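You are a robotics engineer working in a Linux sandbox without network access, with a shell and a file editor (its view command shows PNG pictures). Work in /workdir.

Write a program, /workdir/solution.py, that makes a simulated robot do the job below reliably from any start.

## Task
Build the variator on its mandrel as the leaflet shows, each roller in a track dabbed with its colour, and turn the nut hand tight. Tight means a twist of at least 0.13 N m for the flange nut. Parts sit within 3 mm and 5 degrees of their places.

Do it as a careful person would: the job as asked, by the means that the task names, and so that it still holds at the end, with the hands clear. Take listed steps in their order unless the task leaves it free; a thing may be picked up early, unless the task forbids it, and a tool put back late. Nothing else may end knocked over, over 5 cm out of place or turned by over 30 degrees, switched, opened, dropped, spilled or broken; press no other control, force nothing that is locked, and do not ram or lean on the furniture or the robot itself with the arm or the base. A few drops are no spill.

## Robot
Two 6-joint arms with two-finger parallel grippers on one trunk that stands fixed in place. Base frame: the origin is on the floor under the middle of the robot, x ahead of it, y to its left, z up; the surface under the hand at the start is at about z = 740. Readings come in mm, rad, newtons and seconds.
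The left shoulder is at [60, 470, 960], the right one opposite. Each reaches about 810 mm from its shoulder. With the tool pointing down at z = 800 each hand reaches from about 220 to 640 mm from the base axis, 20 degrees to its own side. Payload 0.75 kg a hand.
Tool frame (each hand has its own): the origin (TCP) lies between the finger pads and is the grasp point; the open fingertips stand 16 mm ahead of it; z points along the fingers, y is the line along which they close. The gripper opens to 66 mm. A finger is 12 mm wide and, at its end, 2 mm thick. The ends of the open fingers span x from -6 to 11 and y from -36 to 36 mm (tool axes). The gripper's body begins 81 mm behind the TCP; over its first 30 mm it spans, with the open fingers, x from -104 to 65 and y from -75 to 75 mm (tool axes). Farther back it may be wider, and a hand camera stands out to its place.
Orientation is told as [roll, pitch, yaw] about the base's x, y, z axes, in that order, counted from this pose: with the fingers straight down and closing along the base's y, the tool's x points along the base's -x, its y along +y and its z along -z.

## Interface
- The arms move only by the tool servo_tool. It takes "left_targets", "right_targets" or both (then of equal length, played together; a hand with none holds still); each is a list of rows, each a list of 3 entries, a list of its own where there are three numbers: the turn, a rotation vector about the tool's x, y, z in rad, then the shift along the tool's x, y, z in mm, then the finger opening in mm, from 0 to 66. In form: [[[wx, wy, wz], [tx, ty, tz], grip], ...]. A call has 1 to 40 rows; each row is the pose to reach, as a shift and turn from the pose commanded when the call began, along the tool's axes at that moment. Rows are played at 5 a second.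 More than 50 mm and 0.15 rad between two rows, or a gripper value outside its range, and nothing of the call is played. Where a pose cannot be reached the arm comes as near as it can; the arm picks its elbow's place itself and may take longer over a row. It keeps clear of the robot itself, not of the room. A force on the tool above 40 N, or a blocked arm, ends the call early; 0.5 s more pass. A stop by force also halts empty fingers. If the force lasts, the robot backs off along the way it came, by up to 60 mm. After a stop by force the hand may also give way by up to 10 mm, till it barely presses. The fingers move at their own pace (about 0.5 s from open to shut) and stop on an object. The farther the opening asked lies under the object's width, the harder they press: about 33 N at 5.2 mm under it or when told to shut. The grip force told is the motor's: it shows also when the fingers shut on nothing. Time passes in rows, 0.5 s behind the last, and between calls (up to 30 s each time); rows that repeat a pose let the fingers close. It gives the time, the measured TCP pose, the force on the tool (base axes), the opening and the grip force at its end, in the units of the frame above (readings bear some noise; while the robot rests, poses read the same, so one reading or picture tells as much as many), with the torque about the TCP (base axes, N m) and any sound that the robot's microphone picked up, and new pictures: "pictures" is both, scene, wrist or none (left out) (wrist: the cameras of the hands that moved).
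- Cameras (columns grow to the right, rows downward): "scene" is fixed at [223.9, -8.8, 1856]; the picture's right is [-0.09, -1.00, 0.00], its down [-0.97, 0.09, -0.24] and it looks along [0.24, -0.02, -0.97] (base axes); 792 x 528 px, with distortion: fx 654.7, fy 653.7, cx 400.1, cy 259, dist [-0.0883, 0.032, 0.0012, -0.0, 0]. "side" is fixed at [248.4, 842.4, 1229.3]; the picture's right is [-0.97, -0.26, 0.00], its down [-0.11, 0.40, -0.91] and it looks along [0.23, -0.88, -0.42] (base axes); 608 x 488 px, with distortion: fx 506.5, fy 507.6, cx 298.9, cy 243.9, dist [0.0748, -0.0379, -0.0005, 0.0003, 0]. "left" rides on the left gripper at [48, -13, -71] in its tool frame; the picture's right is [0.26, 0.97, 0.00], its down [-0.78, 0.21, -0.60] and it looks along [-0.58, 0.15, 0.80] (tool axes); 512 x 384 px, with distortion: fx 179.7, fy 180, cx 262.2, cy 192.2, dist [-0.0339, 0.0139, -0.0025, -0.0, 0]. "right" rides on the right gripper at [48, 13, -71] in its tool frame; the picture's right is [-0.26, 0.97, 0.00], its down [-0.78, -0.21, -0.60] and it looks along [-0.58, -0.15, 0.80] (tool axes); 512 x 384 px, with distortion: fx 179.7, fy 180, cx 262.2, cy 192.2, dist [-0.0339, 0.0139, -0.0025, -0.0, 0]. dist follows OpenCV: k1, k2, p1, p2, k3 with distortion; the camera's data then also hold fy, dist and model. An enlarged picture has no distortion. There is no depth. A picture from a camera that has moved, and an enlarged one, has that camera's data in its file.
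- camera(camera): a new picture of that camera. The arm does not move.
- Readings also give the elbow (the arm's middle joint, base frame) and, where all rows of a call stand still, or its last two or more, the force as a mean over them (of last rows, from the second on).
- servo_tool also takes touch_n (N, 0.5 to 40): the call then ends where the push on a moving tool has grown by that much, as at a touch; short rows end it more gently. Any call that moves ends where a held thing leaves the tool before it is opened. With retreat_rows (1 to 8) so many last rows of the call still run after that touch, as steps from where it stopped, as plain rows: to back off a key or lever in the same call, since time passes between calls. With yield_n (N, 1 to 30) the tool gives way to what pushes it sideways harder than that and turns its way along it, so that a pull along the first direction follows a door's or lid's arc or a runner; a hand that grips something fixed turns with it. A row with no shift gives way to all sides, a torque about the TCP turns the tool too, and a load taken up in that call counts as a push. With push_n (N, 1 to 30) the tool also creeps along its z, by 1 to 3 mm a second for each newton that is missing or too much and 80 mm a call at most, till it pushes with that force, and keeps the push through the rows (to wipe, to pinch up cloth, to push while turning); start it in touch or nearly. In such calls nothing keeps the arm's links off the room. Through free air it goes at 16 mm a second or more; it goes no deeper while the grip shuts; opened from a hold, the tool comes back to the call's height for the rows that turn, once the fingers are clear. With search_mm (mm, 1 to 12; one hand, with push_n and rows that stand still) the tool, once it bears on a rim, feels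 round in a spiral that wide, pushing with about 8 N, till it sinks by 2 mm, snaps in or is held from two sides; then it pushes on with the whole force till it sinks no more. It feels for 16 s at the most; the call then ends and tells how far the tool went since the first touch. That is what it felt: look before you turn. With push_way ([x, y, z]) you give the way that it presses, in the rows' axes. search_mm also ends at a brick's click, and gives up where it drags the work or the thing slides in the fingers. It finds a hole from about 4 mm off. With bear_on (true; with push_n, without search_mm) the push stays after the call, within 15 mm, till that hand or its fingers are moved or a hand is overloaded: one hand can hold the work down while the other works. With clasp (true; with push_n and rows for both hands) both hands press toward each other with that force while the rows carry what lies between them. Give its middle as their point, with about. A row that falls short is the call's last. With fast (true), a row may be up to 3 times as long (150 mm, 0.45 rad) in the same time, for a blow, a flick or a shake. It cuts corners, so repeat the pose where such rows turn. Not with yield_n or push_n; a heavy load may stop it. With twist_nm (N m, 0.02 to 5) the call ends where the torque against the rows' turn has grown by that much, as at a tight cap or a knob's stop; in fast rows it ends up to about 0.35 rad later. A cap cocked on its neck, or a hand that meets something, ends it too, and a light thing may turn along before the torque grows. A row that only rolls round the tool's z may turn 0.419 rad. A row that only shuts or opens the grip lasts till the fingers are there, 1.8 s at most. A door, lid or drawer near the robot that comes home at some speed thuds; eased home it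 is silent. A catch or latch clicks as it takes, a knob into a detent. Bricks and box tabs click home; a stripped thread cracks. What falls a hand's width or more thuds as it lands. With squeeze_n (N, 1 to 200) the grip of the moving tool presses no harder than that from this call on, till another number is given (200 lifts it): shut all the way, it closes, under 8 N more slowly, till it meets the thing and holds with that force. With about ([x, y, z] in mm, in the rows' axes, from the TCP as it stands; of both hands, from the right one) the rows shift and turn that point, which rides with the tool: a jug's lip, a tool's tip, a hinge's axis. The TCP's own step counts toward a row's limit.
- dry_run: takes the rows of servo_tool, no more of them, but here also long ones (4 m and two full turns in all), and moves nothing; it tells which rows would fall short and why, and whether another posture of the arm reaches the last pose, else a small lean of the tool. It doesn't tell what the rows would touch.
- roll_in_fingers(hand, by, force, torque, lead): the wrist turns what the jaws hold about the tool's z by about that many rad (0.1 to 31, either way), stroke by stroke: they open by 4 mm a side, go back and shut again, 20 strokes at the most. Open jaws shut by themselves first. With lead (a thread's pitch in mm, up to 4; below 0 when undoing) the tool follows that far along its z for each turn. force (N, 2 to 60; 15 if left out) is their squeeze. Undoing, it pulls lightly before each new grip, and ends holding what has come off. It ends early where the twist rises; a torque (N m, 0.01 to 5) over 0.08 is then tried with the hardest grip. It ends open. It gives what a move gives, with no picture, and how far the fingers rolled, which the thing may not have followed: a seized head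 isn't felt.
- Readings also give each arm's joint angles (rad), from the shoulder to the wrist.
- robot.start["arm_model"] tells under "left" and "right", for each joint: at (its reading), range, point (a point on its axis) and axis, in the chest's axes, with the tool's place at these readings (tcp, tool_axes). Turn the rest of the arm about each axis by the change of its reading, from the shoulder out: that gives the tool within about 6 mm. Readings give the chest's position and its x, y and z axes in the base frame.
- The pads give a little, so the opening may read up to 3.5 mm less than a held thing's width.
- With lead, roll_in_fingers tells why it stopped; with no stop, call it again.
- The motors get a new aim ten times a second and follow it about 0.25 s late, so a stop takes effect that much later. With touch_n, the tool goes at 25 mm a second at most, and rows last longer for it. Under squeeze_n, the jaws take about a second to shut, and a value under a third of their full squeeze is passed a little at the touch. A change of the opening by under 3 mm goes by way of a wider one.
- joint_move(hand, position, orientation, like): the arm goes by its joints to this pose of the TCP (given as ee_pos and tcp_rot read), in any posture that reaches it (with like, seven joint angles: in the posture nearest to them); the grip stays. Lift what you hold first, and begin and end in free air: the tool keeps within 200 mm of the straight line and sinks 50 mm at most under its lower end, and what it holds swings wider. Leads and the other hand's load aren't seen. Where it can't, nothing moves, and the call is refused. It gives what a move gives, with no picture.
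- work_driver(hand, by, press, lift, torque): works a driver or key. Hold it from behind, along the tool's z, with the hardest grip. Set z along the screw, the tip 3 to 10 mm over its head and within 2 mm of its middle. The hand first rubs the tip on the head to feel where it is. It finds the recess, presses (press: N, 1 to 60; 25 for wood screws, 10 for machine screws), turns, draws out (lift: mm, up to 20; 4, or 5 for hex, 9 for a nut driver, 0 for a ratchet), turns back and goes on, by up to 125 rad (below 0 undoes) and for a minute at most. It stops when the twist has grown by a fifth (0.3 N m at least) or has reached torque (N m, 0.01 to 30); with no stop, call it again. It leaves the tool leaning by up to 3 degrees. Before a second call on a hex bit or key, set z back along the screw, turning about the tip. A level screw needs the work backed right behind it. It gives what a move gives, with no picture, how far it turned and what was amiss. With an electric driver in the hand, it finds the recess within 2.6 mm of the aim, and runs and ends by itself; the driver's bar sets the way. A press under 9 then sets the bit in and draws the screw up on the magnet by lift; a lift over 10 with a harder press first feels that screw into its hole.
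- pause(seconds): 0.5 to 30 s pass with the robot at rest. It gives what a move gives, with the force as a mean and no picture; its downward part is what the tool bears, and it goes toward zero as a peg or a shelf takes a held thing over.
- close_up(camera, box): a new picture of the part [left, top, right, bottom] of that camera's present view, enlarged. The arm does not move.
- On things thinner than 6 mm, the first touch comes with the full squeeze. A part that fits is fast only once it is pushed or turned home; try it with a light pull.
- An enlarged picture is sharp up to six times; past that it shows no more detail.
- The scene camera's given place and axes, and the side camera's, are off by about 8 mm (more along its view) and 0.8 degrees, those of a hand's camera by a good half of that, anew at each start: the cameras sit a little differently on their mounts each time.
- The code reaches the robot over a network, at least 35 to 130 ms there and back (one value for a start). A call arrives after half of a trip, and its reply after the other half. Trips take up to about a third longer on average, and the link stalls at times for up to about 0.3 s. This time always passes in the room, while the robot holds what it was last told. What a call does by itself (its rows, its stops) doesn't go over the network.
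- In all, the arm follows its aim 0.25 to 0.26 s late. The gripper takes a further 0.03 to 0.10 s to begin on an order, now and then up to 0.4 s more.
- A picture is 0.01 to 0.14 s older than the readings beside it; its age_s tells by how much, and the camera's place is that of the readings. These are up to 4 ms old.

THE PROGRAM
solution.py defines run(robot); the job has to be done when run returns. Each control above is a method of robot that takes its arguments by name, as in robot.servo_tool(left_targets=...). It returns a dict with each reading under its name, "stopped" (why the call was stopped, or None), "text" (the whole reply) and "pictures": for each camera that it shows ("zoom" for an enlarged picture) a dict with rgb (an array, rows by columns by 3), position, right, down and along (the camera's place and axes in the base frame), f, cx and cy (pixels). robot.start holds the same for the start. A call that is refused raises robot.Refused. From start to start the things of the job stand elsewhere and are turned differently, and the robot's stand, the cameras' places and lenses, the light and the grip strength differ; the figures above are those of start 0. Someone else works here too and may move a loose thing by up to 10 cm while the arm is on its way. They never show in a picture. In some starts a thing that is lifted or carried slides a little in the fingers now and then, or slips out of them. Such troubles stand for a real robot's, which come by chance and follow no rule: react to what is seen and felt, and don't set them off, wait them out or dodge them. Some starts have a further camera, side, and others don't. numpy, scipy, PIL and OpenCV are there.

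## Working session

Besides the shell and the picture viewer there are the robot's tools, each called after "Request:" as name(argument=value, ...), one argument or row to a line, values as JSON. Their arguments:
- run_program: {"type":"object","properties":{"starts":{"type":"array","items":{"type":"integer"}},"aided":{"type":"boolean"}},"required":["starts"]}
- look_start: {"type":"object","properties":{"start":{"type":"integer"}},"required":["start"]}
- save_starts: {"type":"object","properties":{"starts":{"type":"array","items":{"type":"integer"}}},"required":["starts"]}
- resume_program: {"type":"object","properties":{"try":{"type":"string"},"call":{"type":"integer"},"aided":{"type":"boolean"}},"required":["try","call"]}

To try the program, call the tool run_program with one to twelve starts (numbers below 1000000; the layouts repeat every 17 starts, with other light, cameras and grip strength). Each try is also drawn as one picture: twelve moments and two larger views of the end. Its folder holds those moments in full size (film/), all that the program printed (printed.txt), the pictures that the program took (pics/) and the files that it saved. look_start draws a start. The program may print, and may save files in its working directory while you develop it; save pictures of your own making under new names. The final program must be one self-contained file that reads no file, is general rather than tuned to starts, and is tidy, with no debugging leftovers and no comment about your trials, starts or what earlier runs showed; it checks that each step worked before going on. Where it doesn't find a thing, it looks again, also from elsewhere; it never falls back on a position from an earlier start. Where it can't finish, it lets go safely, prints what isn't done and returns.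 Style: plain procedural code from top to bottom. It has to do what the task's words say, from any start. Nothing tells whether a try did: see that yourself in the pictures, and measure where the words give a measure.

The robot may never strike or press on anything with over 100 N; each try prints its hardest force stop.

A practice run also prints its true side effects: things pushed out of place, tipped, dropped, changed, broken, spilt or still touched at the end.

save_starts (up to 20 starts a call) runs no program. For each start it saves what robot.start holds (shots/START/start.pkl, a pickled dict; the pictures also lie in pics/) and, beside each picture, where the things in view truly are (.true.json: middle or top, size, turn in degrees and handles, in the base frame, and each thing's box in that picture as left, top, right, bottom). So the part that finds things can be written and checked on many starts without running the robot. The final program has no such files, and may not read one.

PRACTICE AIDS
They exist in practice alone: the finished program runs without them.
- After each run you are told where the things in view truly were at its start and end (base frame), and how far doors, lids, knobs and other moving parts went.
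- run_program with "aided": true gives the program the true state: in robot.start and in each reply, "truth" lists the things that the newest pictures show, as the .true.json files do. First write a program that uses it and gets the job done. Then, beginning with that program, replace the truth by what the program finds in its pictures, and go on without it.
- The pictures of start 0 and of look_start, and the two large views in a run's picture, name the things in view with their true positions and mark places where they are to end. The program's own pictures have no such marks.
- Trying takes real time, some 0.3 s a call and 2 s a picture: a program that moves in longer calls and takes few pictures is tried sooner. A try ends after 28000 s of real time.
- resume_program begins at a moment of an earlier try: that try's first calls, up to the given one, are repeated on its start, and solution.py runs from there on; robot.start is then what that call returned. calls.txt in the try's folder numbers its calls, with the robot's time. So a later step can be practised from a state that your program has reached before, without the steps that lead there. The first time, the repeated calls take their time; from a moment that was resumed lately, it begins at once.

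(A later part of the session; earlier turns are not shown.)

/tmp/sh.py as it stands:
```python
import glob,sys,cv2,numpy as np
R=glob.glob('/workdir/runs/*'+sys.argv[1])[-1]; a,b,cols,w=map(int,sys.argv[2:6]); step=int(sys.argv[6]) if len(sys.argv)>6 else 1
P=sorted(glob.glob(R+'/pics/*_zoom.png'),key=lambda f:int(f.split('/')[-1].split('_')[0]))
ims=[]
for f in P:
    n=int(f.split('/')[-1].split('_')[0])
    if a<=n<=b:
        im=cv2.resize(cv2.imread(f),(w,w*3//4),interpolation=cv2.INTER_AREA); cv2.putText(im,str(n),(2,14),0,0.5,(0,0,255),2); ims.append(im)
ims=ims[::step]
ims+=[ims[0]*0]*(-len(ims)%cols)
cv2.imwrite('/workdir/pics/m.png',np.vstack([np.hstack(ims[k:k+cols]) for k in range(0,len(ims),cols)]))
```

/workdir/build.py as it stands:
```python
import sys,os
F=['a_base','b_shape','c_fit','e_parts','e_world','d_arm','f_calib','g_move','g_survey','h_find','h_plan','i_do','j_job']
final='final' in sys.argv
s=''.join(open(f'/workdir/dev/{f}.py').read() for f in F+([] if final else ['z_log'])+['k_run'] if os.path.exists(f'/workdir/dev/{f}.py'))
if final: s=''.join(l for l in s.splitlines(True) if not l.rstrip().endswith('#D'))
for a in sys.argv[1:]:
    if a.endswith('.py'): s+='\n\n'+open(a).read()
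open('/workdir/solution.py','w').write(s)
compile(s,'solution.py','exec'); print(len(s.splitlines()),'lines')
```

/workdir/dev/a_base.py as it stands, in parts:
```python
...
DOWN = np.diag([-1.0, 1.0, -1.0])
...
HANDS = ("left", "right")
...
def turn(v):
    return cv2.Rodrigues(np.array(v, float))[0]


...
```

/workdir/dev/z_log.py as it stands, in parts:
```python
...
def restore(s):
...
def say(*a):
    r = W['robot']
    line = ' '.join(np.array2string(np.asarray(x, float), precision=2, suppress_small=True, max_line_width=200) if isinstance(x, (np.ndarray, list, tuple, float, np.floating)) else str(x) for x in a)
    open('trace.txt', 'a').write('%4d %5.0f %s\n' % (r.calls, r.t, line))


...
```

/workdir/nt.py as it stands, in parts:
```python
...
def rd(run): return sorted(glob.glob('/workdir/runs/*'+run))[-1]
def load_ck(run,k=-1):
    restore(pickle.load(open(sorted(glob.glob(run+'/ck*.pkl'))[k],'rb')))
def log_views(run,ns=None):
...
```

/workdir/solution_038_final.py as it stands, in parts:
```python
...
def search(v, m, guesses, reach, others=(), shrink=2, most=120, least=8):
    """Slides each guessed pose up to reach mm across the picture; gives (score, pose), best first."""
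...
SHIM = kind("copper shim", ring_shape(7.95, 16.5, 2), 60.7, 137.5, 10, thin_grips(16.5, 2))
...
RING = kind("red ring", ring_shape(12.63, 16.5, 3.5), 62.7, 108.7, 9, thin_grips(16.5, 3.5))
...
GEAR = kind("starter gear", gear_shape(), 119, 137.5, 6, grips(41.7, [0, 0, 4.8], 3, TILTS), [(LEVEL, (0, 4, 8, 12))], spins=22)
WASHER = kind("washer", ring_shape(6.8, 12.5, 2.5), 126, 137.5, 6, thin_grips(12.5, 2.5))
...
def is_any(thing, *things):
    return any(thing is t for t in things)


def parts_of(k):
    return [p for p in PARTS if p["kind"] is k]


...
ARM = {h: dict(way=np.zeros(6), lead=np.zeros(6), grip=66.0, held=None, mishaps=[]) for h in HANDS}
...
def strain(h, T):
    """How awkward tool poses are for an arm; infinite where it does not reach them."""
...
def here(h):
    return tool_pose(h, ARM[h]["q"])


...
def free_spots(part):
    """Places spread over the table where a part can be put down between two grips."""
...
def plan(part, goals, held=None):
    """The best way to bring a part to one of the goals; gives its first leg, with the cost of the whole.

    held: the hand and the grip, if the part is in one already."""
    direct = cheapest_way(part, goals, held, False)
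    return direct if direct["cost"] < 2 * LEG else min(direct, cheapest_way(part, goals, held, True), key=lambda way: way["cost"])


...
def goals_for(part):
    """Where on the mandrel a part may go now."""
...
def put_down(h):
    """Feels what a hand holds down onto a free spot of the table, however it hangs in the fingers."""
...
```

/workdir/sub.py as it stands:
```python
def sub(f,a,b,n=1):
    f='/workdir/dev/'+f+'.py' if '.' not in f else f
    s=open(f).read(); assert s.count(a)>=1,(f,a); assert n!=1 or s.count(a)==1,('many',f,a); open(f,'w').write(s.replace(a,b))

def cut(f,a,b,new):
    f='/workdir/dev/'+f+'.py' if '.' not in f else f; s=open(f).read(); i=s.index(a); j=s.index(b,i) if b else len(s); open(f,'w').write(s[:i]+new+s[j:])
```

View /workdir/pics/m.png

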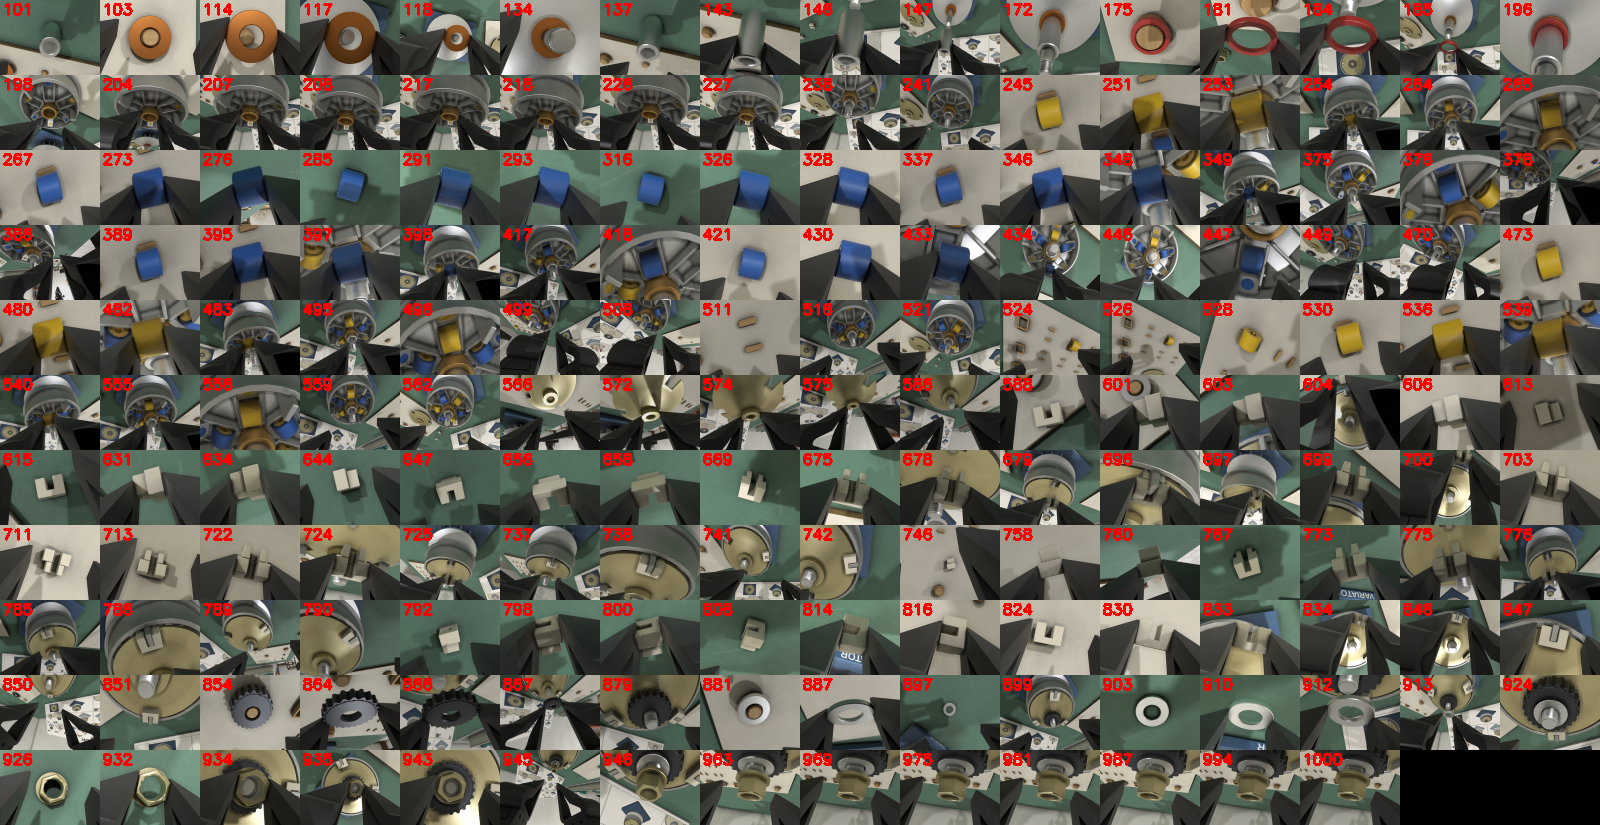

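```bash
cd /workdir; cat > /tmp/ed14.py <<'E'
import sys; sys.path.insert(0,'/workdir')
from sub import sub,cut
sub('e_world','''RIM_GRIPS = [''','''DISCS = [SHIM, RING, GEAR, WASHER]
RIM_GRIPS = [''')
sub('h_find','if is_any(k, SHIM, RING, GEAR, WASHER) and abs(','if is_any(k, *DISCS) and abs(')
sub('i_do','''    for X in free_spots(part) or [part["origin"]]:
        for n, R in enumerate((here(h)[:3, :3], DOWN)):
''','''    attitudes = [here(h)[:3, :3], DOWN]
    if is_any(part["kind"], *DISCS) and ARM[h]["width"] < 10:
        # A disc that is pinched by its faces has to be set down aslant, or it may stay on its edge.
        attitudes, below = [DOWN @ turn([side * 0.4, 0, 0]) for side in (1, -1)], part["shape"]["radius"]
    for X in free_spots(part) or [part["origin"]]:
        for n, R in enumerate(attitudes):
''')
sub('j_job','''            leg = dict(cost=np.inf) if "rough" in part["grip"] else plan(part, goals_for(part), (h, part["grip"]))
''','''            ill_held = "rough" in part["grip"] or ARM[h]["width"] < part["grip"]["width"] - 5
            leg = dict(cost=np.inf) if ill_held else plan(part, goals_for(part), (h, part["grip"]))
''')
sub('j_job','''        except Setback:
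            say("SETBACK", __import__("sys").exc_info()[1])  #D
''','''        except Setback as setback:
            say("SETBACK", setback)  #D
            print("Setback:", setback)
''')
E
python3 /tmp/ed14.py; grep -n "DISCS" dev/*.py | cut -c1-140; python3 build.py; cat > /tmp/t21.py <<'E'
import sys; sys.path.insert(0,'/workdir')
from nt import *
G=put_down.__globals__
for name in ('035_start153','035_start162','035_start167','035_start164'):
    run=rd(name)
    for ck in sorted(glob.glob(run+'/ck*.pkl'))[::-1]:
        restore(pickle.load(open(ck,'rb')))
        hs=[h for h in HANDS if ARM[h]['held'] is parts_of(WASHER)[0]]
        if hs: break
    h=hs[0]
    for w in (ARM[h]['width'],1.8):
        ARM[h]['width']=w
        G['travel']=lambda h,T:print(name,h,'w',w,'hover',T[:3,3].round(),'y',T[:3,1].round(2),'z',T[:3,2].round(2),'strain',strain(h,T).round(1),end=' ')
        G['creep']=lambda h,p,to:print('to',to.round(),end=' ')
        G['let_go']=lambda h,o,z:print('open',round(o,1))
        put_down(h)
E
timeout 200 python3 /tmp/t21.py
```

```text
dev/e_world.py:60:DISCS = [SHIM, RING, GEAR, WASHER]
dev/h_find.py:130:    if is_any(k, *DISCS) and abs(T[:3, 2] @ unit(v["T"][:3, 3] - T[:3, 3])) < 0.45:
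dev/i_do.py:362:    if is_any(part["kind"], *DISCS) and ARM[h]["width"] < 10:
2488 lines
035_start153 right w 24.0 hover [377.   0. 777.] y [-0.01  1.   -0.01] z [ 0.6 -0.  -0.8] strain 1.7 to [380.   0. 740.] open 33.0
035_start153 right w 1.8 hover [394. -53. 786.] y [-0.8   0.46 -0.39] z [ 0.34 -0.19 -0.92] strain 0.6 to [395. -60. 740.] open 10.8
035_start162 left w 23.2 hover [423.  29. 781.] y [-0.26  0.97  0.  ] z [ 0.58  0.16 -0.8 ] strain 1.7 to [425.  30. 740.] open 32.2
035_start162 left w 1.8 hover [433.  36. 788.] y [ 0.    0.92 -0.39] z [ 0.   -0.39 -0.92] strain 0.6 to [425.  30. 740.] open 10.8
035_start167 right w 23.2 hover [ 429. -394.  775.] y [-0.71 -0.71  0.  ] z [-0.55  0.54 -0.64] strain 3.0 to [ 425. -390.  740.] open 32.2
035_start167 right w 1.8 hover [379. -38. 786.] y [-0.8   0.46 -0.39] z [ 0.34 -0.19 -0.92] strain 0.6 to [380. -45. 740.] open 10.8
035_start164 right w 23.5 hover [367. -32. 777.] y [-0.71 -0.71 -0.01] z [-0.41  0.43 -0.8 ] strain 1.8 to [365. -30. 740.] open 32.5
035_start164 right w 1.8 hover [364. -23. 786.] y [-0.8   0.46 -0.39] z [ 0.34 -0.19 -0.92] strain 0.5 to [365. -30. 740.] open 10.8
```

```bash
cd /workdir; python3 build.py final; python3 - <<'E'
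import ast,builtins,re,runpy
s=open('/workdir/solution.py').read(); t=ast.parse(s)
defs=set(dir(builtins)); uses={}
for n in ast.walk(t):
    if isinstance(n,(ast.FunctionDef,ast.ClassDef)): defs.add(n.name)
    if isinstance(n,ast.arg): defs.add(n.arg)
    if isinstance(n,ast.alias): defs.add((n.asname or n.name).split('.')[0])
    if isinstance(n,ast.ExceptHandler) and n.name: defs.add(n.name)
    if isinstance(n,ast.Name):
        if isinstance(n.ctx,ast.Store): defs.add(n.id)
        else: uses[n.id]=uses.get(n.id,0)+1
print('undefined',[u for u in uses if u not in defs])
print('unused',[d for d in defs-set(dir(builtins)) if d not in uses])
print([l for l in s.splitlines() if re.search(r'\bopen\(|pickle|say\(|note\(|#D|truth',l)])
runpy.run_path('/workdir/solution.py')
E
diff solution_038_final.py solution.py; grep -n "^ *#" solution.py | cut -c1-170; head -12 solution.py; rm -rf dev_bak_039; cp -r dev dev_bak_039; cp solution.py solution_039_final.py
```

```text
2371 lines
undefined []
unused ['run', '_']
[]
547a548
> DISCS = [SHIM, RING, GEAR, WASHER]
1288c1289
<     if is_any(k, SHIM, RING, GEAR, WASHER) and abs(T[:3, 2] @ unit(v["T"][:3, 3] - T[:3, 3])) < 0.45:
---
>     if is_any(k, *DISCS) and abs(T[:3, 2] @ unit(v["T"][:3, 3] - T[:3, 3])) < 0.45:
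2030a2032,2035
>     attitudes = [here(h)[:3, :3], DOWN]
>     if is_any(part["kind"], *DISCS) and ARM[h]["width"] < 10:
>         # A disc that is pinched by its faces has to be set down aslant, or it may stay on its edge.
>         attitudes, below = [DOWN @ turn([side * 0.4, 0, 0]) for side in (1, -1)], part["shape"]["radius"]
2032c2037
<         for n, R in enumerate((here(h)[:3, :3], DOWN)):
---
>         for n, R in enumerate(attitudes):
2290c2295,2296
<             leg = dict(cost=np.inf) if "rough" in part["grip"] else plan(part, goals_for(part), (h, part["grip"]))
---
>             ill_held = "rough" in part["grip"] or ARM[h]["width"] < part["grip"]["width"] - 5
>             leg = dict(cost=np.inf) if ill_held else plan(part, goals_for(part), (h, part["grip"]))
2324c2330,2331
<         except Setback:
---
>         except Setback as setback:
>             print("Setback:", setback)
89:# ---------------------------------------------------------------- shapes
186:# ---------------------------------------------------------------- fitting shapes to pictures
379:# ---------------------------------------------------------------- the parts, in mm, each standing on its origin
491:# ---------------------------------------------------------------- how each kind of part lies, is held and is seated
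554:# Where the boards keep their parts, in the boards' frames.
558:# The boards' pegs and pockets: x, y, radius and the height of the top.
563:# A thing whose place is not known has no pose T.
615:# ---------------------------------------------------------------- moving the arms
617:# q: the joints as read; lead: how far their aims lie ahead of them; way: how each last turned.
705:# ---------------------------------------------------------------- where the arms and their cameras truly are
707:# For each arm: shift and turn of its shoulder, offsets of its six joints, shift and turn of its camera.
837:# ---------------------------------------------------------------- keeping clear of things on the way
970:# ---------------------------------------------------------------- taking pictures
1028:# ---------------------------------------------------------------- a map of the table
1162:# ---------------------------------------------------------------- finding the parts
1277:    # A nut on its head shows only circles, and these also fit one that stands upright.
1418:# ---------------------------------------------------------------- choosing grips, and stops on the way
1688:# ---------------------------------------------------------------- watching the parts and the work
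1713:            # Something hides it from here, and it has just been seen at this place from elsewhere.
1918:# ---------------------------------------------------------------- handling the parts
1980:        # A grip with the very tips holds only if these touch what the part lies on.
1987:        # A part that is stuck on the shaft may slip from the fingers into its seat.
2004:        # The fingertips have sunk round the walls of a track, and would lift the pulley face.
2034:        # A disc that is pinched by its faces has to be set down aslant, or it may stay on its edge.
2100:                # Fingers that still press down would sink beside the track as they open.
2131:# ---------------------------------------------------------------- turning the nut
2190:            # The nut looks the same after a sixth of a turn, so only such a stroke shows whether it has followed.
2210:# ---------------------------------------------------------------- setbacks
2283:# ---------------------------------------------------------------- the job
import numpy as np
import cv2
from scipy.optimize import lsq_linear
from scipy.spatial.transform import Rotation

cv2.setNumThreads(1)
UP = np.array([0.0, 0.0, 1.0])
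DOWN = np.diag([-1.0, 1.0, -1.0])
TABLE = 740.0
HANDS = ("left", "right")
SHOULDER = {"left": np.array([60.0, 470.0, 960.0]), "right": np.array([60.0, -470.0, 960.0])}
UPPER, CRANK, FORE, HAND = 305.85, 0.19595, 300.0, 199.75
```

```bash
cd /workdir; python3 - <<'E'
p='dev/a_base.py'; s=open(p).read()
doc='''"""Builds the variator on its mandrel and tightens the nut.

The hand cameras map the table and calibrate the arms. Each part is found by fitting its edges to enlarged pictures, is picked up
(and set down and taken anew where its seat needs another grip), is felt down onto its seat and is checked there.
Lengths are in mm and angles in rad; a pose T is a 4 x 4 matrix in the base frame."""

'''
open(p,'w').write(doc+s)
E
python3 build.py final; python3 -c "import runpy; runpy.run_path('/workdir/solution.py')"; cp solution.py solution_039_final.py; cp dev/a_base.py dev_bak_039/
```

```text
2377 lines
```

Request:
run_program(
  starts=[175,178,182,185,186,187,188,189,190,191,192,193],
)

```text
start 175: the program ran to its end; ended at 1432 s after 850 calls; force stops 0; side effects: none; picture: runs/039_start175/film.png
truly, at the start (base frame, mm): variator mandrel middle [500.0, 47.0, 809.0], turned -81.0 degrees; copper shim middle [344.0, 369.0, 758.0], turned -89.0 degrees; pulley boss middle [464.0, 394.0, 772.0], turned -9.0 degrees; red restrictor ring middle [346.0, 229.0, 759.0], turned -89.0 degrees; sliding pulley face middle [533.0, 223.0, 771.0], turned 16.0 degrees; yellow roller middle [324.0, -129.0, 758.0], turned 180.0 degrees; blue roller middle [369.0, -129.0, 758.0], turned 180.0 degrees; yellow roller middle [323.0, -177.0, 758.0], turned 180.0 degrees; blue roller middle [368.0, -177.0, 758.0], turned 180.0 degrees; yellow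 roller middle [323.0, -225.0, 758.0], turned 180.0 degrees; blue roller middle [368.0, -225.0, 758.0], turned 180.0 degrees; ramp plate middle [308.0, 99.0, 749.0], turned 161.0 degrees; nylon slider middle [617.0, -272.0, 747.0], turned -82.0 degrees; nylon slider middle [410.0, -121.0, 756.0], turned -32.0 degrees; nylon slider middle [328.0, -94.0, 756.0], turned 161.0 degrees; starter gear middle [472.0, -268.0, 758.0], turned -90.0 degrees
truly, at the end (base frame, mm): variator mandrel middle [500.0, 47.0, 809.0], turned -81.0 degrees; copper shim middle [500.0, 47.0, 802.0], turned 126.0 degrees; pulley boss middle [500.0, 47.0, 826.0], turned 175.0 degrees; red restrictor ring middle [500.0, 47.0, 805.0], turned 156.0 degrees; sliding pulley face middle [500.0, 47.0, 829.0], turned 136.0 degrees; yellow roller middle [520.0, 69.0, 829.0], turned -134.0 degrees; blue roller middle [491.0, 76.0, 829.0], turned -74.0 degrees; yellow roller middle [471.0, 54.0, 829.0], turned -14.0 degrees; blue roller middle [529.0, 40.0, 829.0], turned 166.0 degrees; yellow roller middle [508.0, 18.0, 829.0], turned 106.0 degrees; blue roller middle [479.0, 26.0, 829.0], turned 46.0 degrees; ramp plate middle [500.0, 47.0, 850.0], turned 16.0 degrees; nylon slider middle [468.0, 79.0, 844.0], turned 136.0 degrees; nylon slider middle [542.0, 59.0, 844.0], turned 16.0 degrees; nylon slider middle [489.0, 5.0, 844.0], turned -104.0 degrees; starter gear middle [500.0, 47.0, 862.0], turned -175.0 degrees
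Setback: the fingers did not close on the part
Setback: the roller is not where it was
The variator is built and the nut is tight.

start 178: the program ran to its end; ended at 1122 s after 724 calls; force stops 0; side effects: none; picture: runs/039_start178/film.png
truly, at the start (base frame, mm): variator mandrel middle [377.0, 86.0, 809.0], turned -75.0 degrees; copper shim middle [353.0, 382.0, 758.0], turned -90.0 degrees; pulley boss middle [312.0, 464.0, 763.0], turned 138.0 degrees; red restrictor ring middle [353.0, 242.0, 759.0], turned -90.0 degrees; sliding pulley face middle [563.0, 218.0, 771.0], turned -88.0 degrees; yellow roller middle [348.0, -118.0, 758.0], turned 180.0 degrees; blue roller middle [393.0, -118.0, 758.0], turned 180.0 degrees; yellow roller middle [348.0, -166.0, 758.0], turned 180.0 degrees; blue roller middle [393.0, -166.0, 758.0], turned 180.0 degrees; yellow roller middle [348.0, -214.0, 758.0], turned 180.0 degrees; blue roller middle [393.0, -214.0, 758.0], turned 180.0 degrees; ramp plate middle [628.0, -274.0, 754.0], turned -52.0 degrees; nylon slider middle [413.0, -61.0, 747.0], turned 23.0 degrees; nylon slider middle [286.0, -219.0, 747.0], turned 94.0 degrees; nylon slider middle [476.0, -349.0, 747.0], turned 142.0 degrees; starter gear middle [498.0, -256.0, 758.0], turned -90.0 degrees
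truly, at the end (base frame, mm): variator mandrel middle [377.0, 86.0, 809.0], turned -75.0 degrees; copper shim middle [377.0, 86.0, 802.0], turned -110.0 degrees; pulley boss middle [377.0, 86.0, 826.0], turned 130.0 degrees; red restrictor ring middle [377.0, 87.0, 805.0], turned -78.0 degrees; sliding pulley face middle [376.0, 86.0, 829.0], turned -119.0 degrees; yellow roller middle [377.0, 56.0, 829.0], turned 91.0 degrees; blue roller middle [351.0, 71.0, 829.0], turned 31.0 degrees; yellow roller middle [401.0, 102.0, 829.0], turned 31.0 degrees; blue roller middle [375.0, 116.0, 829.0], turned 91.0 degrees; yellow roller middle [351.0, 101.0, 829.0], turned -29.0 degrees; blue roller middle [403.0, 72.0, 829.0], turned -28.0 degrees; ramp plate middle [377.0, 86.0, 850.0], turned -119.0 degrees; nylon slider middle [355.0, 48.0, 844.0], turned -119.0 degrees; nylon slider middle [354.0, 125.0, 844.0], turned 121.0 degrees; nylon slider middle [420.0, 87.0, 844.0], turned 1.0 degrees; starter gear middle [377.0, 86.0, 862.0], turned -6.0 degrees
The variator is built and the nut is tight.

start 182: the program ran to its end; ended at 1152 s after 720 calls; force stops 0; side effects: none; picture: runs/039_start182/film.png
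truly, at the start (base frame, mm): variator mandrel middle [330.0, 91.0, 809.0], turned -6.0 degrees; copper shim middle [367.0, 386.0, 758.0], turned -92.0 degrees; pulley boss middle [520.0, 399.0, 772.0], turned -4.0 degrees; red restrictor ring middle [362.0, 246.0, 759.0], turned -92.0 degrees; sliding pulley face middle [525.0, 219.0, 771.0], turned -161.0 degrees; yellow roller middle [332.0, -151.0, 758.0], turned -179.0 degrees; blue roller middle [377.0, -150.0, 758.0], turned -179.0 degrees; yellow roller middle [333.0, -199.0, 758.0], turned -179.0 degrees; blue roller middle [378.0, -198.0, 758.0], turned -179.0 degrees; yellow roller middle [334.0, -247.0, 758.0], turned -179.0 degrees; blue roller middle [379.0, -246.0, 758.0], turned -179.0 degrees; ramp plate middle [341.0, -389.0, 749.0], turned 15.0 degrees; nylon slider middle [286.0, -6.0, 747.0], turned -31.0 degrees; nylon slider middle [567.0, -233.0, 756.0], turned -114.0 degrees; nylon slider middle [603.0, -22.0, 747.0], turned 140.0 degrees; starter gear middle [484.0, -287.0, 758.0], turned -89.0 degrees
truly, at the end (base frame, mm): variator mandrel middle [330.0, 91.0, 809.0], turned -6.0 degrees; copper shim middle [330.0, 91.0, 802.0], turned -99.0 degrees; pulley boss middle [330.0, 91.0, 826.0], turned 20.0 degrees; red restrictor ring middle [330.0, 91.0, 805.0], turned -9.0 degrees; sliding pulley face middle [330.0, 91.0, 829.0], turned 126.0 degrees; yellow roller middle [303.0, 103.0, 829.0], turned -24.0 degrees; blue roller middle [306.0, 73.0, 829.0], turned 37.0 degrees; yellow roller middle [353.0, 109.0, 829.0], turned 38.0 degrees; blue roller middle [326.0, 120.0, 829.0], turned -83.0 degrees; yellow roller middle [333.0, 61.0, 829.0], turned 96.0 degrees; blue roller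 middle [357.0, 79.0, 829.0], turned 157.0 degrees; ramp plate middle [330.0, 91.0, 850.0], turned 6.0 degrees; nylon slider middle [304.0, 127.0, 844.0], turned 126.0 degrees; nylon slider middle [373.0, 96.0, 844.0], turned 6.0 degrees; nylon slider middle [312.0, 51.0, 844.0], turned -114.0 degrees; starter gear middle [330.0, 91.0, 862.0], turned -102.0 degrees
Setback: the hand met something on its way down
The variator is built and the nut is tight.

start 185: the program ran to its end; ended at 1247 s after 773 calls; force stops 0; side effects: none; picture: runs/039_start185/film.png
truly, at the start (base frame, mm): variator mandrel middle [463.0, 112.0, 809.0], turned -90.0 degrees; copper shim middle [367.0, 480.0, 758.0], turned -94.0 degrees; pulley boss middle [308.0, 34.0, 763.0], turned -38.0 degrees; red restrictor ring middle [357.0, 341.0, 759.0], turned -94.0 degrees; sliding pulley face middle [514.0, 310.0, 771.0], turned -5.0 degrees; yellow roller middle [362.0, -94.0, 758.0], turned 180.0 degrees; blue roller middle [407.0, -94.0, 758.0], turned 180.0 degrees; yellow roller middle [362.0, -142.0, 758.0], turned 180.0 degrees; blue roller middle [407.0, -142.0, 758.0], turned 180.0 degrees; yellow roller middle [362.0, -190.0, 758.0], turned 180.0 degrees; blue roller middle [407.0, -190.0, 758.0], turned 180.0 degrees; ramp plate middle [389.0, -338.0, 749.0], turned 144.0 degrees; nylon slider middle [332.0, -151.0, 756.0], turned -169.0 degrees; nylon slider middle [288.0, -85.0, 747.0], turned -79.0 degrees; nylon slider middle [414.0, 11.0, 747.0], turned 60.0 degrees; starter gear middle [512.0, -232.0, 758.0], turned -90.0 degrees
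truly, at the end (base frame, mm): variator mandrel middle [463.0, 112.0, 809.0], turned -90.0 degrees; copper shim middle [464.0, 112.0, 802.0], turned -180.0 degrees; pulley boss middle [463.0, 112.0, 826.0], turned -65.0 degrees; red restrictor ring middle [464.0, 112.0, 805.0], turned -180.0 degrees; sliding pulley face middle [464.0, 112.0, 829.0], turned 118.0 degrees; yellow roller middle [491.0, 125.0, 829.0], turned -152.0 degrees; blue roller middle [489.0, 96.0, 829.0], turned 148.0 degrees; yellow roller middle [438.0, 128.0, 829.0], turned -32.0 degrees; blue roller middle [466.0, 142.0, 829.0], turned -92.0 degrees; yellow roller middle [463.0, 82.0, 829.0], turned 88.0 degrees; blue roller middle [438.0, 98.0, 829.0], turned 28.0 degrees; ramp plate middle [464.0, 112.0, 850.0], turned 117.0 degrees; nylon slider middle [440.0, 75.0, 844.0], turned -123.0 degrees; nylon slider middle [507.0, 109.0, 844.0], turned -3.0 degrees; nylon slider middle [444.0, 151.0, 844.0], turned 117.0 degrees; starter gear middle [464.0, 112.0, 862.0], turned 32.0 degrees
Setback: the hand met something on its way down
The variator is built and the nut is tight.

start 186: the program ran to its end; ended at 810 s after 484 calls; force stops 0; side effects: none; picture: runs/039_start186/film.png
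truly, at the start (base frame, mm): variator mandrel middle [529.0, -37.0, 809.0], turned -68.0 degrees; copper shim middle [392.0, 278.0, 758.0], turned -89.0 degrees; pulley boss middle [393.0, 352.0, 763.0], turned -21.0 degrees; red restrictor ring middle [394.0, 138.0, 759.0], turned -89.0 degrees; sliding pulley face middle [564.0, 267.0, 771.0], turned -99.0 degrees; yellow roller middle [329.0, -241.0, 758.0], turned -175.0 degrees; blue roller middle [374.0, -237.0, 758.0], turned -175.0 degrees; yellow roller middle [333.0, -289.0, 758.0], turned -175.0 degrees; blue roller middle [378.0, -285.0, 758.0], turned -175.0 degrees; yellow roller middle [337.0, -337.0, 758.0], turned -175.0 degrees; blue roller middle [382.0, -333.0, 758.0], turned -175.0 degrees; ramp plate middle [616.0, -336.0, 754.0], turned -79.0 degrees; nylon slider middle [567.0, -184.0, 756.0], turned 102.0 degrees; nylon slider middle [413.0, -63.0, 747.0], turned -64.0 degrees; nylon slider middle [366.0, -135.0, 747.0], turned -112.0 degrees; starter gear middle [490.0, -366.0, 758.0], turned -85.0 degrees
truly, at the end (base frame, mm): variator mandrel middle [529.0, -38.0, 809.0], turned -68.0 degrees; copper shim middle [529.0, -38.0, 802.0], turned 142.0 degrees; pulley boss middle [529.0, -37.0, 826.0], turned 173.0 degrees; red restrictor ring middle [441.0, -312.0, 765.0], turned 175.0 degrees; sliding pulley face middle [564.0, 268.0, 771.0], turned -99.0 degrees; yellow roller middle [329.0, -241.0, 758.0], turned -175.0 degrees; blue roller middle [374.0, -237.0, 758.0], turned -175.0 degrees; yellow roller middle [333.0, -289.0, 758.0], turned -175.0 degrees; blue roller middle [378.0, -285.0, 758.0], turned -175.0 degrees; yellow roller middle [338.0, -336.0, 758.0], turned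 -175.0 degrees; blue roller middle [382.0, -333.0, 758.0], turned -175.0 degrees; ramp plate middle [616.0, -336.0, 754.0], turned -79.0 degrees; nylon slider middle [567.0, -184.0, 756.0], turned 102.0 degrees; nylon slider middle [413.0, -63.0, 747.0], turned -64.0 degrees; nylon slider middle [366.0, -135.0, 747.0], turned -112.0 degrees; starter gear middle [490.0, -365.0, 758.0], turned -85.0 degrees
Setback: the hand met something on its way down
Stopped: the red ring was not found
Not done: red ring, sliding pulley face, roller, roller, roller, roller, roller, roller, ramp plate, nylon slider, nylon slider, nylon slider, starter gear, washer, flange nut, tightening the nut

start 187: the program ran to its end; ended at 1478 s after 895 calls; force stops 0; side effects: none; picture: runs/039_start187/film.png
truly, at the start (base frame, mm): variator mandrel middle [533.0, 18.0, 809.0], turned -151.0 degrees; copper shim middle [374.0, 309.0, 758.0], turned -86.0 degrees; pulley boss middle [537.0, 346.0, 772.0], turned 48.0 degrees; red restrictor ring middle [384.0, 170.0, 759.0], turned -86.0 degrees; sliding pulley face middle [593.0, 228.0, 771.0], turned -95.0 degrees; yellow roller middle [383.0, -160.0, 758.0], turned -180.0 degrees; blue roller middle [428.0, -160.0, 758.0], turned -180.0 degrees; yellow roller middle [383.0, -208.0, 758.0], turned -180.0 degrees; blue roller middle [428.0, -208.0, 758.0], turned -180.0 degrees; yellow roller middle [383.0, -256.0, 758.0], turned -180.0 degrees; blue roller middle [428.0, -256.0, 758.0], turned -180.0 degrees; ramp plate middle [366.0, -383.0, 754.0], turned 72.0 degrees; nylon slider middle [600.0, -388.0, 747.0], turned 100.0 degrees; nylon slider middle [311.0, -89.0, 747.0], turned 126.0 degrees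; nylon slider middle [563.0, -363.0, 747.0], turned -116.0 degrees; starter gear middle [533.0, -298.0, 758.0], turned -90.0 degrees
truly, at the end (base frame, mm): variator mandrel middle [533.0, 18.0, 809.0], turned -151.0 degrees; copper shim middle [533.0, 18.0, 802.0], turned 99.0 degrees; pulley boss middle [533.0, 18.0, 826.0], turned 85.0 degrees; red restrictor ring middle [533.0, 18.0, 805.0], turned -81.0 degrees; sliding pulley face middle [533.0, 18.0, 829.0], turned 143.0 degrees; yellow roller middle [504.0, 22.0, 829.0], turned -7.0 degrees; blue roller middle [521.0, 45.0, 829.0], turned -67.0 degrees; yellow roller middle [551.0, 42.0, 829.0], turned -127.0 degrees; blue roller middle [563.0, 14.0, 829.0], turned 173.0 degrees; yellow roller middle [545.0, -9.0, 829.0], turned 113.0 degrees; blue roller middle [516.0, -5.0, 829.0], turned 54.0 degrees; ramp plate middle [533.0, 18.0, 850.0], turned -98.0 degrees; nylon slider middle [527.0, -26.0, 844.0], turned -97.0 degrees; nylon slider middle [498.0, 45.0, 844.0], turned 142.0 degrees; nylon slider middle [574.0, 35.0, 844.0], turned 22.0 degrees; starter gear middle [533.0, 18.0, 862.0], turned 33.0 degrees
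The variator is built and the nut is tight.

start 188: the program ran to its end; ended at 1951 s after 1194 calls; force stops 0; side effects: none; picture: runs/039_start188/film.png
truly, at the start (base frame, mm): variator mandrel middle [652.0, 136.0, 809.0], turned 91.0 degrees; copper shim middle [431.0, 468.0, 758.0], turned -89.0 degrees; pulley boss middle [527.0, 197.0, 763.0], turned -114.0 degrees; red restrictor ring middle [435.0, 328.0, 759.0], turned -89.0 degrees; sliding pulley face middle [480.0, 68.0, 762.0], turned 163.0 degrees; yellow roller middle [448.0, -83.0, 758.0], turned -177.0 degrees; blue roller middle [493.0, -81.0, 758.0], turned -177.0 degrees; yellow roller middle [450.0, -131.0, 758.0], turned -177.0 degrees; blue roller middle [495.0, -129.0, 758.0], turned -177.0 degrees; yellow roller middle [452.0, -179.0, 758.0], turned -177.0 degrees; blue roller middle [497.0, -177.0, 758.0], turned -177.0 degrees; ramp plate middle [641.0, -33.0, 758.0], turned 38.0 degrees; nylon slider middle [397.0, -133.0, 746.0], turned 34.0 degrees; nylon slider middle [727.0, -201.0, 747.0], turned 53.0 degrees; nylon slider middle [386.0, -93.0, 746.0], turned -172.0 degrees; starter gear middle [603.0, -215.0, 758.0], turned -87.0 degrees
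truly, at the end (base frame, mm): variator mandrel middle [652.0, 136.0, 809.0], turned 91.0 degrees; copper shim middle [652.0, 136.0, 802.0], turned 165.0 degrees; pulley boss middle [652.0, 136.0, 826.0], turned -76.0 degrees; red restrictor ring middle [653.0, 135.0, 805.0], turned -135.0 degrees; sliding pulley face middle [652.0, 136.0, 829.0], turned -83.0 degrees; yellow roller middle [670.0, 112.0, 829.0], turned 127.0 degrees; blue roller middle [682.0, 139.0, 829.0], turned -173.0 degrees; yellow roller middle [622.0, 132.0, 829.0], turned 7.0 degrees; blue roller middle [641.0, 108.0, 829.0], turned 67.0 degrees; yellow roller middle [663.0, 163.0, 829.0], turned 67.0 degrees; blue roller middle [634.0, 160.0, 829.0], turned 126.0 degrees; ramp plate middle [653.0, 136.0, 850.0], turned -84.0 degrees; nylon slider middle [657.0, 92.0, 844.0], turned -83.0 degrees; nylon slider middle [611.0, 153.0, 844.0], turned 157.0 degrees; nylon slider middle [687.0, 162.0, 844.0], turned 37.0 degrees; starter gear middle [652.0, 136.0, 862.0], turned -135.0 degrees
Setback: the nylon slider is not where it was
The variator is built and the nut is tight.

start 189: the program ran to its end; ended at 1300 s after 798 calls; force stops 0; side effects: none; picture: runs/039_start189/film.png
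truly, at the start (base frame, mm): variator mandrel middle [430.0, 78.0, 809.0], turned -97.0 degrees; copper shim middle [266.0, 398.0, 758.0], turned -89.0 degrees; pulley boss middle [267.0, 125.0, 763.0], turned 73.0 degrees; red restrictor ring middle [269.0, 258.0, 759.0], turned -89.0 degrees; sliding pulley face middle [480.0, 325.0, 771.0], turned 170.0 degrees; yellow roller middle [285.0, -113.0, 758.0], turned -176.0 degrees; blue roller middle [330.0, -109.0, 758.0], turned -176.0 degrees; yellow roller middle [289.0, -161.0, 758.0], turned -176.0 degrees; blue roller middle [334.0, -157.0, 758.0], turned -176.0 degrees; yellow roller middle [293.0, -208.0, 758.0], turned -176.0 degrees; blue roller middle [337.0, -205.0, 758.0], turned -176.0 degrees; ramp plate middle [434.0, -129.0, 764.0], turned -86.0 degrees; nylon slider middle [266.0, -337.0, 747.0], turned 61.0 degrees; nylon slider middle [569.0, -120.0, 747.0], turned -69.0 degrees; nylon slider middle [583.0, -271.0, 747.0], turned 87.0 degrees; starter gear middle [445.0, -239.0, 758.0], turned -86.0 degrees
truly, at the end (base frame, mm): variator mandrel middle [430.0, 78.0, 809.0], turned -97.0 degrees; copper shim middle [431.0, 78.0, 802.0], turned 165.0 degrees; pulley boss middle [430.0, 78.0, 826.0], turned 177.0 degrees; red restrictor ring middle [431.0, 78.0, 805.0], turned -165.0 degrees; sliding pulley face middle [430.0, 78.0, 829.0], turned 85.0 degrees; yellow roller middle [418.0, 105.0, 829.0], turned -65.0 degrees; blue roller middle [401.0, 81.0, 829.0], turned -5.0 degrees; yellow roller middle [460.0, 76.0, 829.0], turned 175.0 degrees; blue roller middle [447.0, 102.0, 829.0], turned -125.0 degrees; yellow roller middle [413.0, 54.0, 829.0], turned 55.0 degrees; blue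 roller middle [443.0, 50.0, 829.0], turned 115.0 degrees; ramp plate middle [430.0, 78.0, 850.0], turned -155.0 degrees; nylon slider middle [391.0, 59.0, 844.0], turned -155.0 degrees; nylon slider middle [467.0, 52.0, 844.0], turned -36.0 degrees; nylon slider middle [434.0, 122.0, 844.0], turned 85.0 degrees; starter gear middle [430.0, 77.0, 862.0], turned 35.0 degrees
Setback: a part slipped in the fingers
Setback: the washer is not where it was
The variator is built and the nut is tight.

start 190: the program ran to its end; ended at 1302 s after 767 calls; force stops 0; side effects: none; picture: runs/039_start190/film.png
truly, at the start (base frame, mm): variator mandrel middle [376.0, 126.0, 809.0], turned -177.0 degrees; copper shim middle [370.0, 460.0, 758.0], turned -98.0 degrees; pulley boss middle [422.0, 319.0, 772.0], turned -45.0 degrees; red restrictor ring middle [351.0, 321.0, 759.0], turned -98.0 degrees; sliding pulley face middle [526.0, 409.0, 771.0], turned 167.0 degrees; yellow roller middle [339.0, -77.0, 758.0], turned 4.0 degrees; blue roller middle [383.0, -74.0, 758.0], turned 4.0 degrees; yellow roller middle [342.0, -125.0, 758.0], turned 4.0 degrees; blue roller middle [387.0, -122.0, 758.0], turned 4.0 degrees; yellow roller middle [345.0, -173.0, 758.0], turned 4.0 degrees; blue roller middle [390.0, -170.0, 758.0], turned 4.0 degrees; ramp plate middle [612.0, -226.0, 755.0], turned 89.0 degrees; nylon slider middle [267.0, -74.0, 747.0], turned 152.0 degrees; nylon slider middle [459.0, 13.0, 747.0], turned 78.0 degrees; nylon slider middle [442.0, -38.0, 756.0], turned 13.0 degrees; starter gear middle [499.0, -204.0, 758.0], turned -86.0 degrees
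truly, at the end (base frame, mm): variator mandrel middle [376.0, 126.0, 809.0], turned -177.0 degrees; copper shim middle [376.0, 126.0, 802.0], turned 148.0 degrees; pulley boss middle [375.0, 126.0, 826.0], turned 160.0 degrees; red restrictor ring middle [375.0, 126.0, 805.0], turned 148.0 degrees; sliding pulley face middle [375.0, 126.0, 829.0], turned -85.0 degrees; yellow roller middle [392.0, 102.0, 829.0], turned -55.0 degrees; blue roller middle [404.0, 129.0, 829.0], turned -175.0 degrees; yellow roller middle [388.0, 154.0, 829.0], turned -115.0 degrees; blue roller middle [358.0, 152.0, 829.0], turned -55.0 degrees; yellow roller middle [346.0, 124.0, 829.0], turned 5.0 degrees; blue roller middle [363.0, 100.0, 829.0], turned 65.0 degrees; ramp plate middle [376.0, 126.0, 850.0], turned 155.0 degrees; nylon slider middle [379.0, 83.0, 844.0], turned -86.0 degrees; nylon slider middle [335.0, 146.0, 844.0], turned 155.0 degrees; nylon slider middle [412.0, 152.0, 844.0], turned 34.0 degrees; starter gear middle [376.0, 126.0, 862.0], turned -140.0 degrees
Setback: the nylon slider is not where it was
The variator is built and the nut is tight.

start 191: the program ran to its end; ended at 1390 s after 836 calls; force stops 0; side effects: none; picture: runs/039_start191/film.png
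truly, at the start (base frame, mm): variator mandrel middle [529.0, 77.0, 809.0], turned -177.0 degrees; copper shim middle [435.0, 386.0, 758.0], turned -97.0 degrees; pulley boss middle [475.0, -26.0, 763.0], turned 99.0 degrees; red restrictor ring middle [417.0, 248.0, 759.0], turned -97.0 degrees; sliding pulley face middle [541.0, 361.0, 772.0], turned -119.0 degrees; yellow roller middle [379.0, -126.0, 758.0], turned 175.0 degrees; blue roller middle [424.0, -131.0, 758.0], turned 175.0 degrees; yellow roller middle [374.0, -174.0, 758.0], turned 175.0 degrees; blue roller middle [419.0, -178.0, 758.0], turned 175.0 degrees; yellow roller middle [370.0, -222.0, 758.0], turned 175.0 degrees; blue roller middle [414.0, -226.0, 758.0], turned 175.0 degrees; ramp plate middle [605.0, -108.0, 756.0], turned 96.0 degrees; nylon slider middle [602.0, -249.0, 756.0], turned -78.0 degrees; nylon slider middle [363.0, -51.0, 747.0], turned -5.0 degrees; nylon slider middle [695.0, -230.0, 747.0], turned -29.0 degrees; starter gear middle [514.0, -278.0, 758.0], turned -95.0 degrees
truly, at the end (base frame, mm): variator mandrel middle [529.0, 77.0, 809.0], turned -177.0 degrees; copper shim middle [530.0, 77.0, 802.0], turned 164.0 degrees; pulley boss middle [529.0, 77.0, 826.0], turned 116.0 degrees; red restrictor ring middle [529.0, 77.0, 805.0], turned 136.0 degrees; sliding pulley face middle [530.0, 77.0, 829.0], turned 82.0 degrees; yellow roller middle [559.0, 73.0, 829.0], turned -9.0 degrees; blue roller middle [548.0, 100.0, 829.0], turned -128.0 degrees; yellow roller middle [519.0, 105.0, 829.0], turned -68.0 degrees; blue roller middle [540.0, 49.0, 829.0], turned 114.0 degrees; yellow roller middle [512.0, 54.0, 829.0], turned 52.0 degrees; blue roller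 middle [500.0, 82.0, 829.0], turned -9.0 degrees; ramp plate middle [529.0, 76.0, 850.0], turned 82.0 degrees; nylon slider middle [489.0, 61.0, 844.0], turned -159.0 degrees; nylon slider middle [564.0, 50.0, 844.0], turned -39.0 degrees; nylon slider middle [536.0, 120.0, 844.0], turned 82.0 degrees; starter gear middle [529.0, 77.0, 862.0], turned -159.0 degrees
The variator is built and the nut is tight.

start 192: the program ran to its end; ended at 1369 s after 854 calls; force stops 0; side effects: none; picture: runs/039_start192/film.png
truly, at the start (base frame, mm): variator mandrel middle [500.0, 47.0, 809.0], turned -81.0 degrees; copper shim middle [344.0, 369.0, 758.0], turned -89.0 degrees; pulley boss middle [464.0, 394.0, 772.0], turned -9.0 degrees; red restrictor ring middle [346.0, 229.0, 759.0], turned -89.0 degrees; sliding pulley face middle [533.0, 223.0, 771.0], turned 16.0 degrees; yellow roller middle [324.0, -129.0, 758.0], turned 180.0 degrees; blue roller middle [369.0, -129.0, 758.0], turned 180.0 degrees; yellow roller middle [323.0, -177.0, 758.0], turned 180.0 degrees; blue roller middle [368.0, -177.0, 758.0], turned 180.0 degrees; yellow roller middle [323.0, -225.0, 758.0], turned 180.0 degrees; blue roller middle [368.0, -225.0, 758.0], turned 180.0 degrees; ramp plate middle [308.0, 99.0, 749.0], turned 161.0 degrees; nylon slider middle [617.0, -272.0, 747.0], turned -82.0 degrees; nylon slider middle [410.0, -121.0, 756.0], turned -32.0 degrees; nylon slider middle [328.0, -94.0, 756.0], turned 161.0 degrees; starter gear middle [472.0, -268.0, 758.0], turned -90.0 degrees
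truly, at the end (base frame, mm): variator mandrel middle [500.0, 47.0, 809.0], turned -81.0 degrees; copper shim middle [500.0, 47.0, 802.0], turned 86.0 degrees; pulley boss middle [500.0, 47.0, 826.0], turned 116.0 degrees; sliding pulley face middle [500.0, 46.0, 829.0], turned 5.0 degrees; yellow roller middle [473.0, 59.0, 829.0], turned -25.0 degrees; blue roller middle [476.0, 29.0, 829.0], turned 35.0 degrees; yellow roller middle [503.0, 17.0, 829.0], turned 95.0 degrees; blue roller middle [527.0, 34.0, 829.0], turned 155.0 degrees; yellow roller middle [524.0, 63.0, 829.0], turned -146.0 degrees; blue roller middle [498.0, 76.0, 829.0], turned -86.0 degrees; ramp plate middle [500.0, 46.0, 850.0], turned 124.0 degrees; nylon slider middle [481.0, 6.0, 844.0], turned -115.0 degrees; nylon slider middle [475.0, 82.0, 844.0], turned 124.0 degrees; nylon slider middle [544.0, 49.0, 844.0], turned 4.0 degrees; starter gear middle [500.0, 47.0, 862.0], turned -176.0 degrees; crank washer middle [501.0, 46.0, 867.0], turned -172.0 degrees
Setback: the fingers did not close on the part
The variator is built and the nut is tight.

start 193: the program ran to its end; ended at 1090 s after 695 calls; force stops 0; side effects: none; picture: runs/039_start193/film.png
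truly, at the start (base frame, mm): variator mandrel middle [351.0, 91.0, 809.0], turned 110.0 degrees; copper shim middle [353.0, 382.0, 758.0], turned -90.0 degrees; pulley boss middle [384.0, 454.0, 763.0], turned 106.0 degrees; red restrictor ring middle [353.0, 242.0, 759.0], turned -90.0 degrees; sliding pulley face middle [553.0, 301.0, 771.0], turned 139.0 degrees; yellow roller middle [348.0, -118.0, 758.0], turned 180.0 degrees; blue roller middle [393.0, -118.0, 758.0], turned 180.0 degrees; yellow roller middle [348.0, -166.0, 758.0], turned 180.0 degrees; blue roller middle [393.0, -166.0, 758.0], turned 180.0 degrees; yellow roller middle [348.0, -214.0, 758.0], turned 180.0 degrees; blue roller middle [393.0, -214.0, 758.0], turned 180.0 degrees; ramp plate middle [621.0, -295.0, 754.0], turned 128.0 degrees; nylon slider middle [384.0, -329.0, 747.0], turned 13.0 degrees; nylon slider middle [299.0, -42.0, 747.0], turned 6.0 degrees; nylon slider middle [420.0, -67.0, 747.0], turned -95.0 degrees; starter gear middle [498.0, -256.0, 758.0], turned -90.0 degrees
truly, at the end (base frame, mm): variator mandrel middle [351.0, 91.0, 809.0], turned 110.0 degrees; copper shim middle [351.0, 91.0, 802.0], turned -133.0 degrees; pulley boss middle [351.0, 91.0, 826.0], turned 4.0 degrees; red restrictor ring middle [352.0, 90.0, 805.0], turned -139.0 degrees; sliding pulley face middle [351.0, 91.0, 829.0], turned 27.0 degrees; yellow roller middle [321.0, 92.0, 829.0], turned -3.0 degrees; blue roller middle [337.0, 117.0, 829.0], turned -63.0 degrees; yellow roller middle [367.0, 115.0, 829.0], turned 57.0 degrees; blue roller middle [381.0, 89.0, 829.0], turned -3.0 degrees; yellow roller middle [364.0, 64.0, 829.0], turned 117.0 degrees; blue roller middle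 [334.0, 66.0, 829.0], turned 56.0 degrees; ramp plate middle [351.0, 91.0, 850.0], turned 148.0 degrees; nylon slider middle [391.0, 111.0, 844.0], turned 27.0 degrees; nylon slider middle [314.0, 115.0, 844.0], turned 147.0 degrees; nylon slider middle [349.0, 47.0, 844.0], turned -94.0 degrees; starter gear middle [351.0, 91.0, 862.0], turned -114.0 degrees
The variator is built and the nut is tight.
```

```bash
cd /workdir; python3 /tmp/sh.py 039_start186 150 290 8 200; cp pics/m.png pics/m186.png; python3 /tmp/sh.py 039_start192 140 260 8 200; cp pics/m.png pics/m192.png
```

```text
(no output)
```

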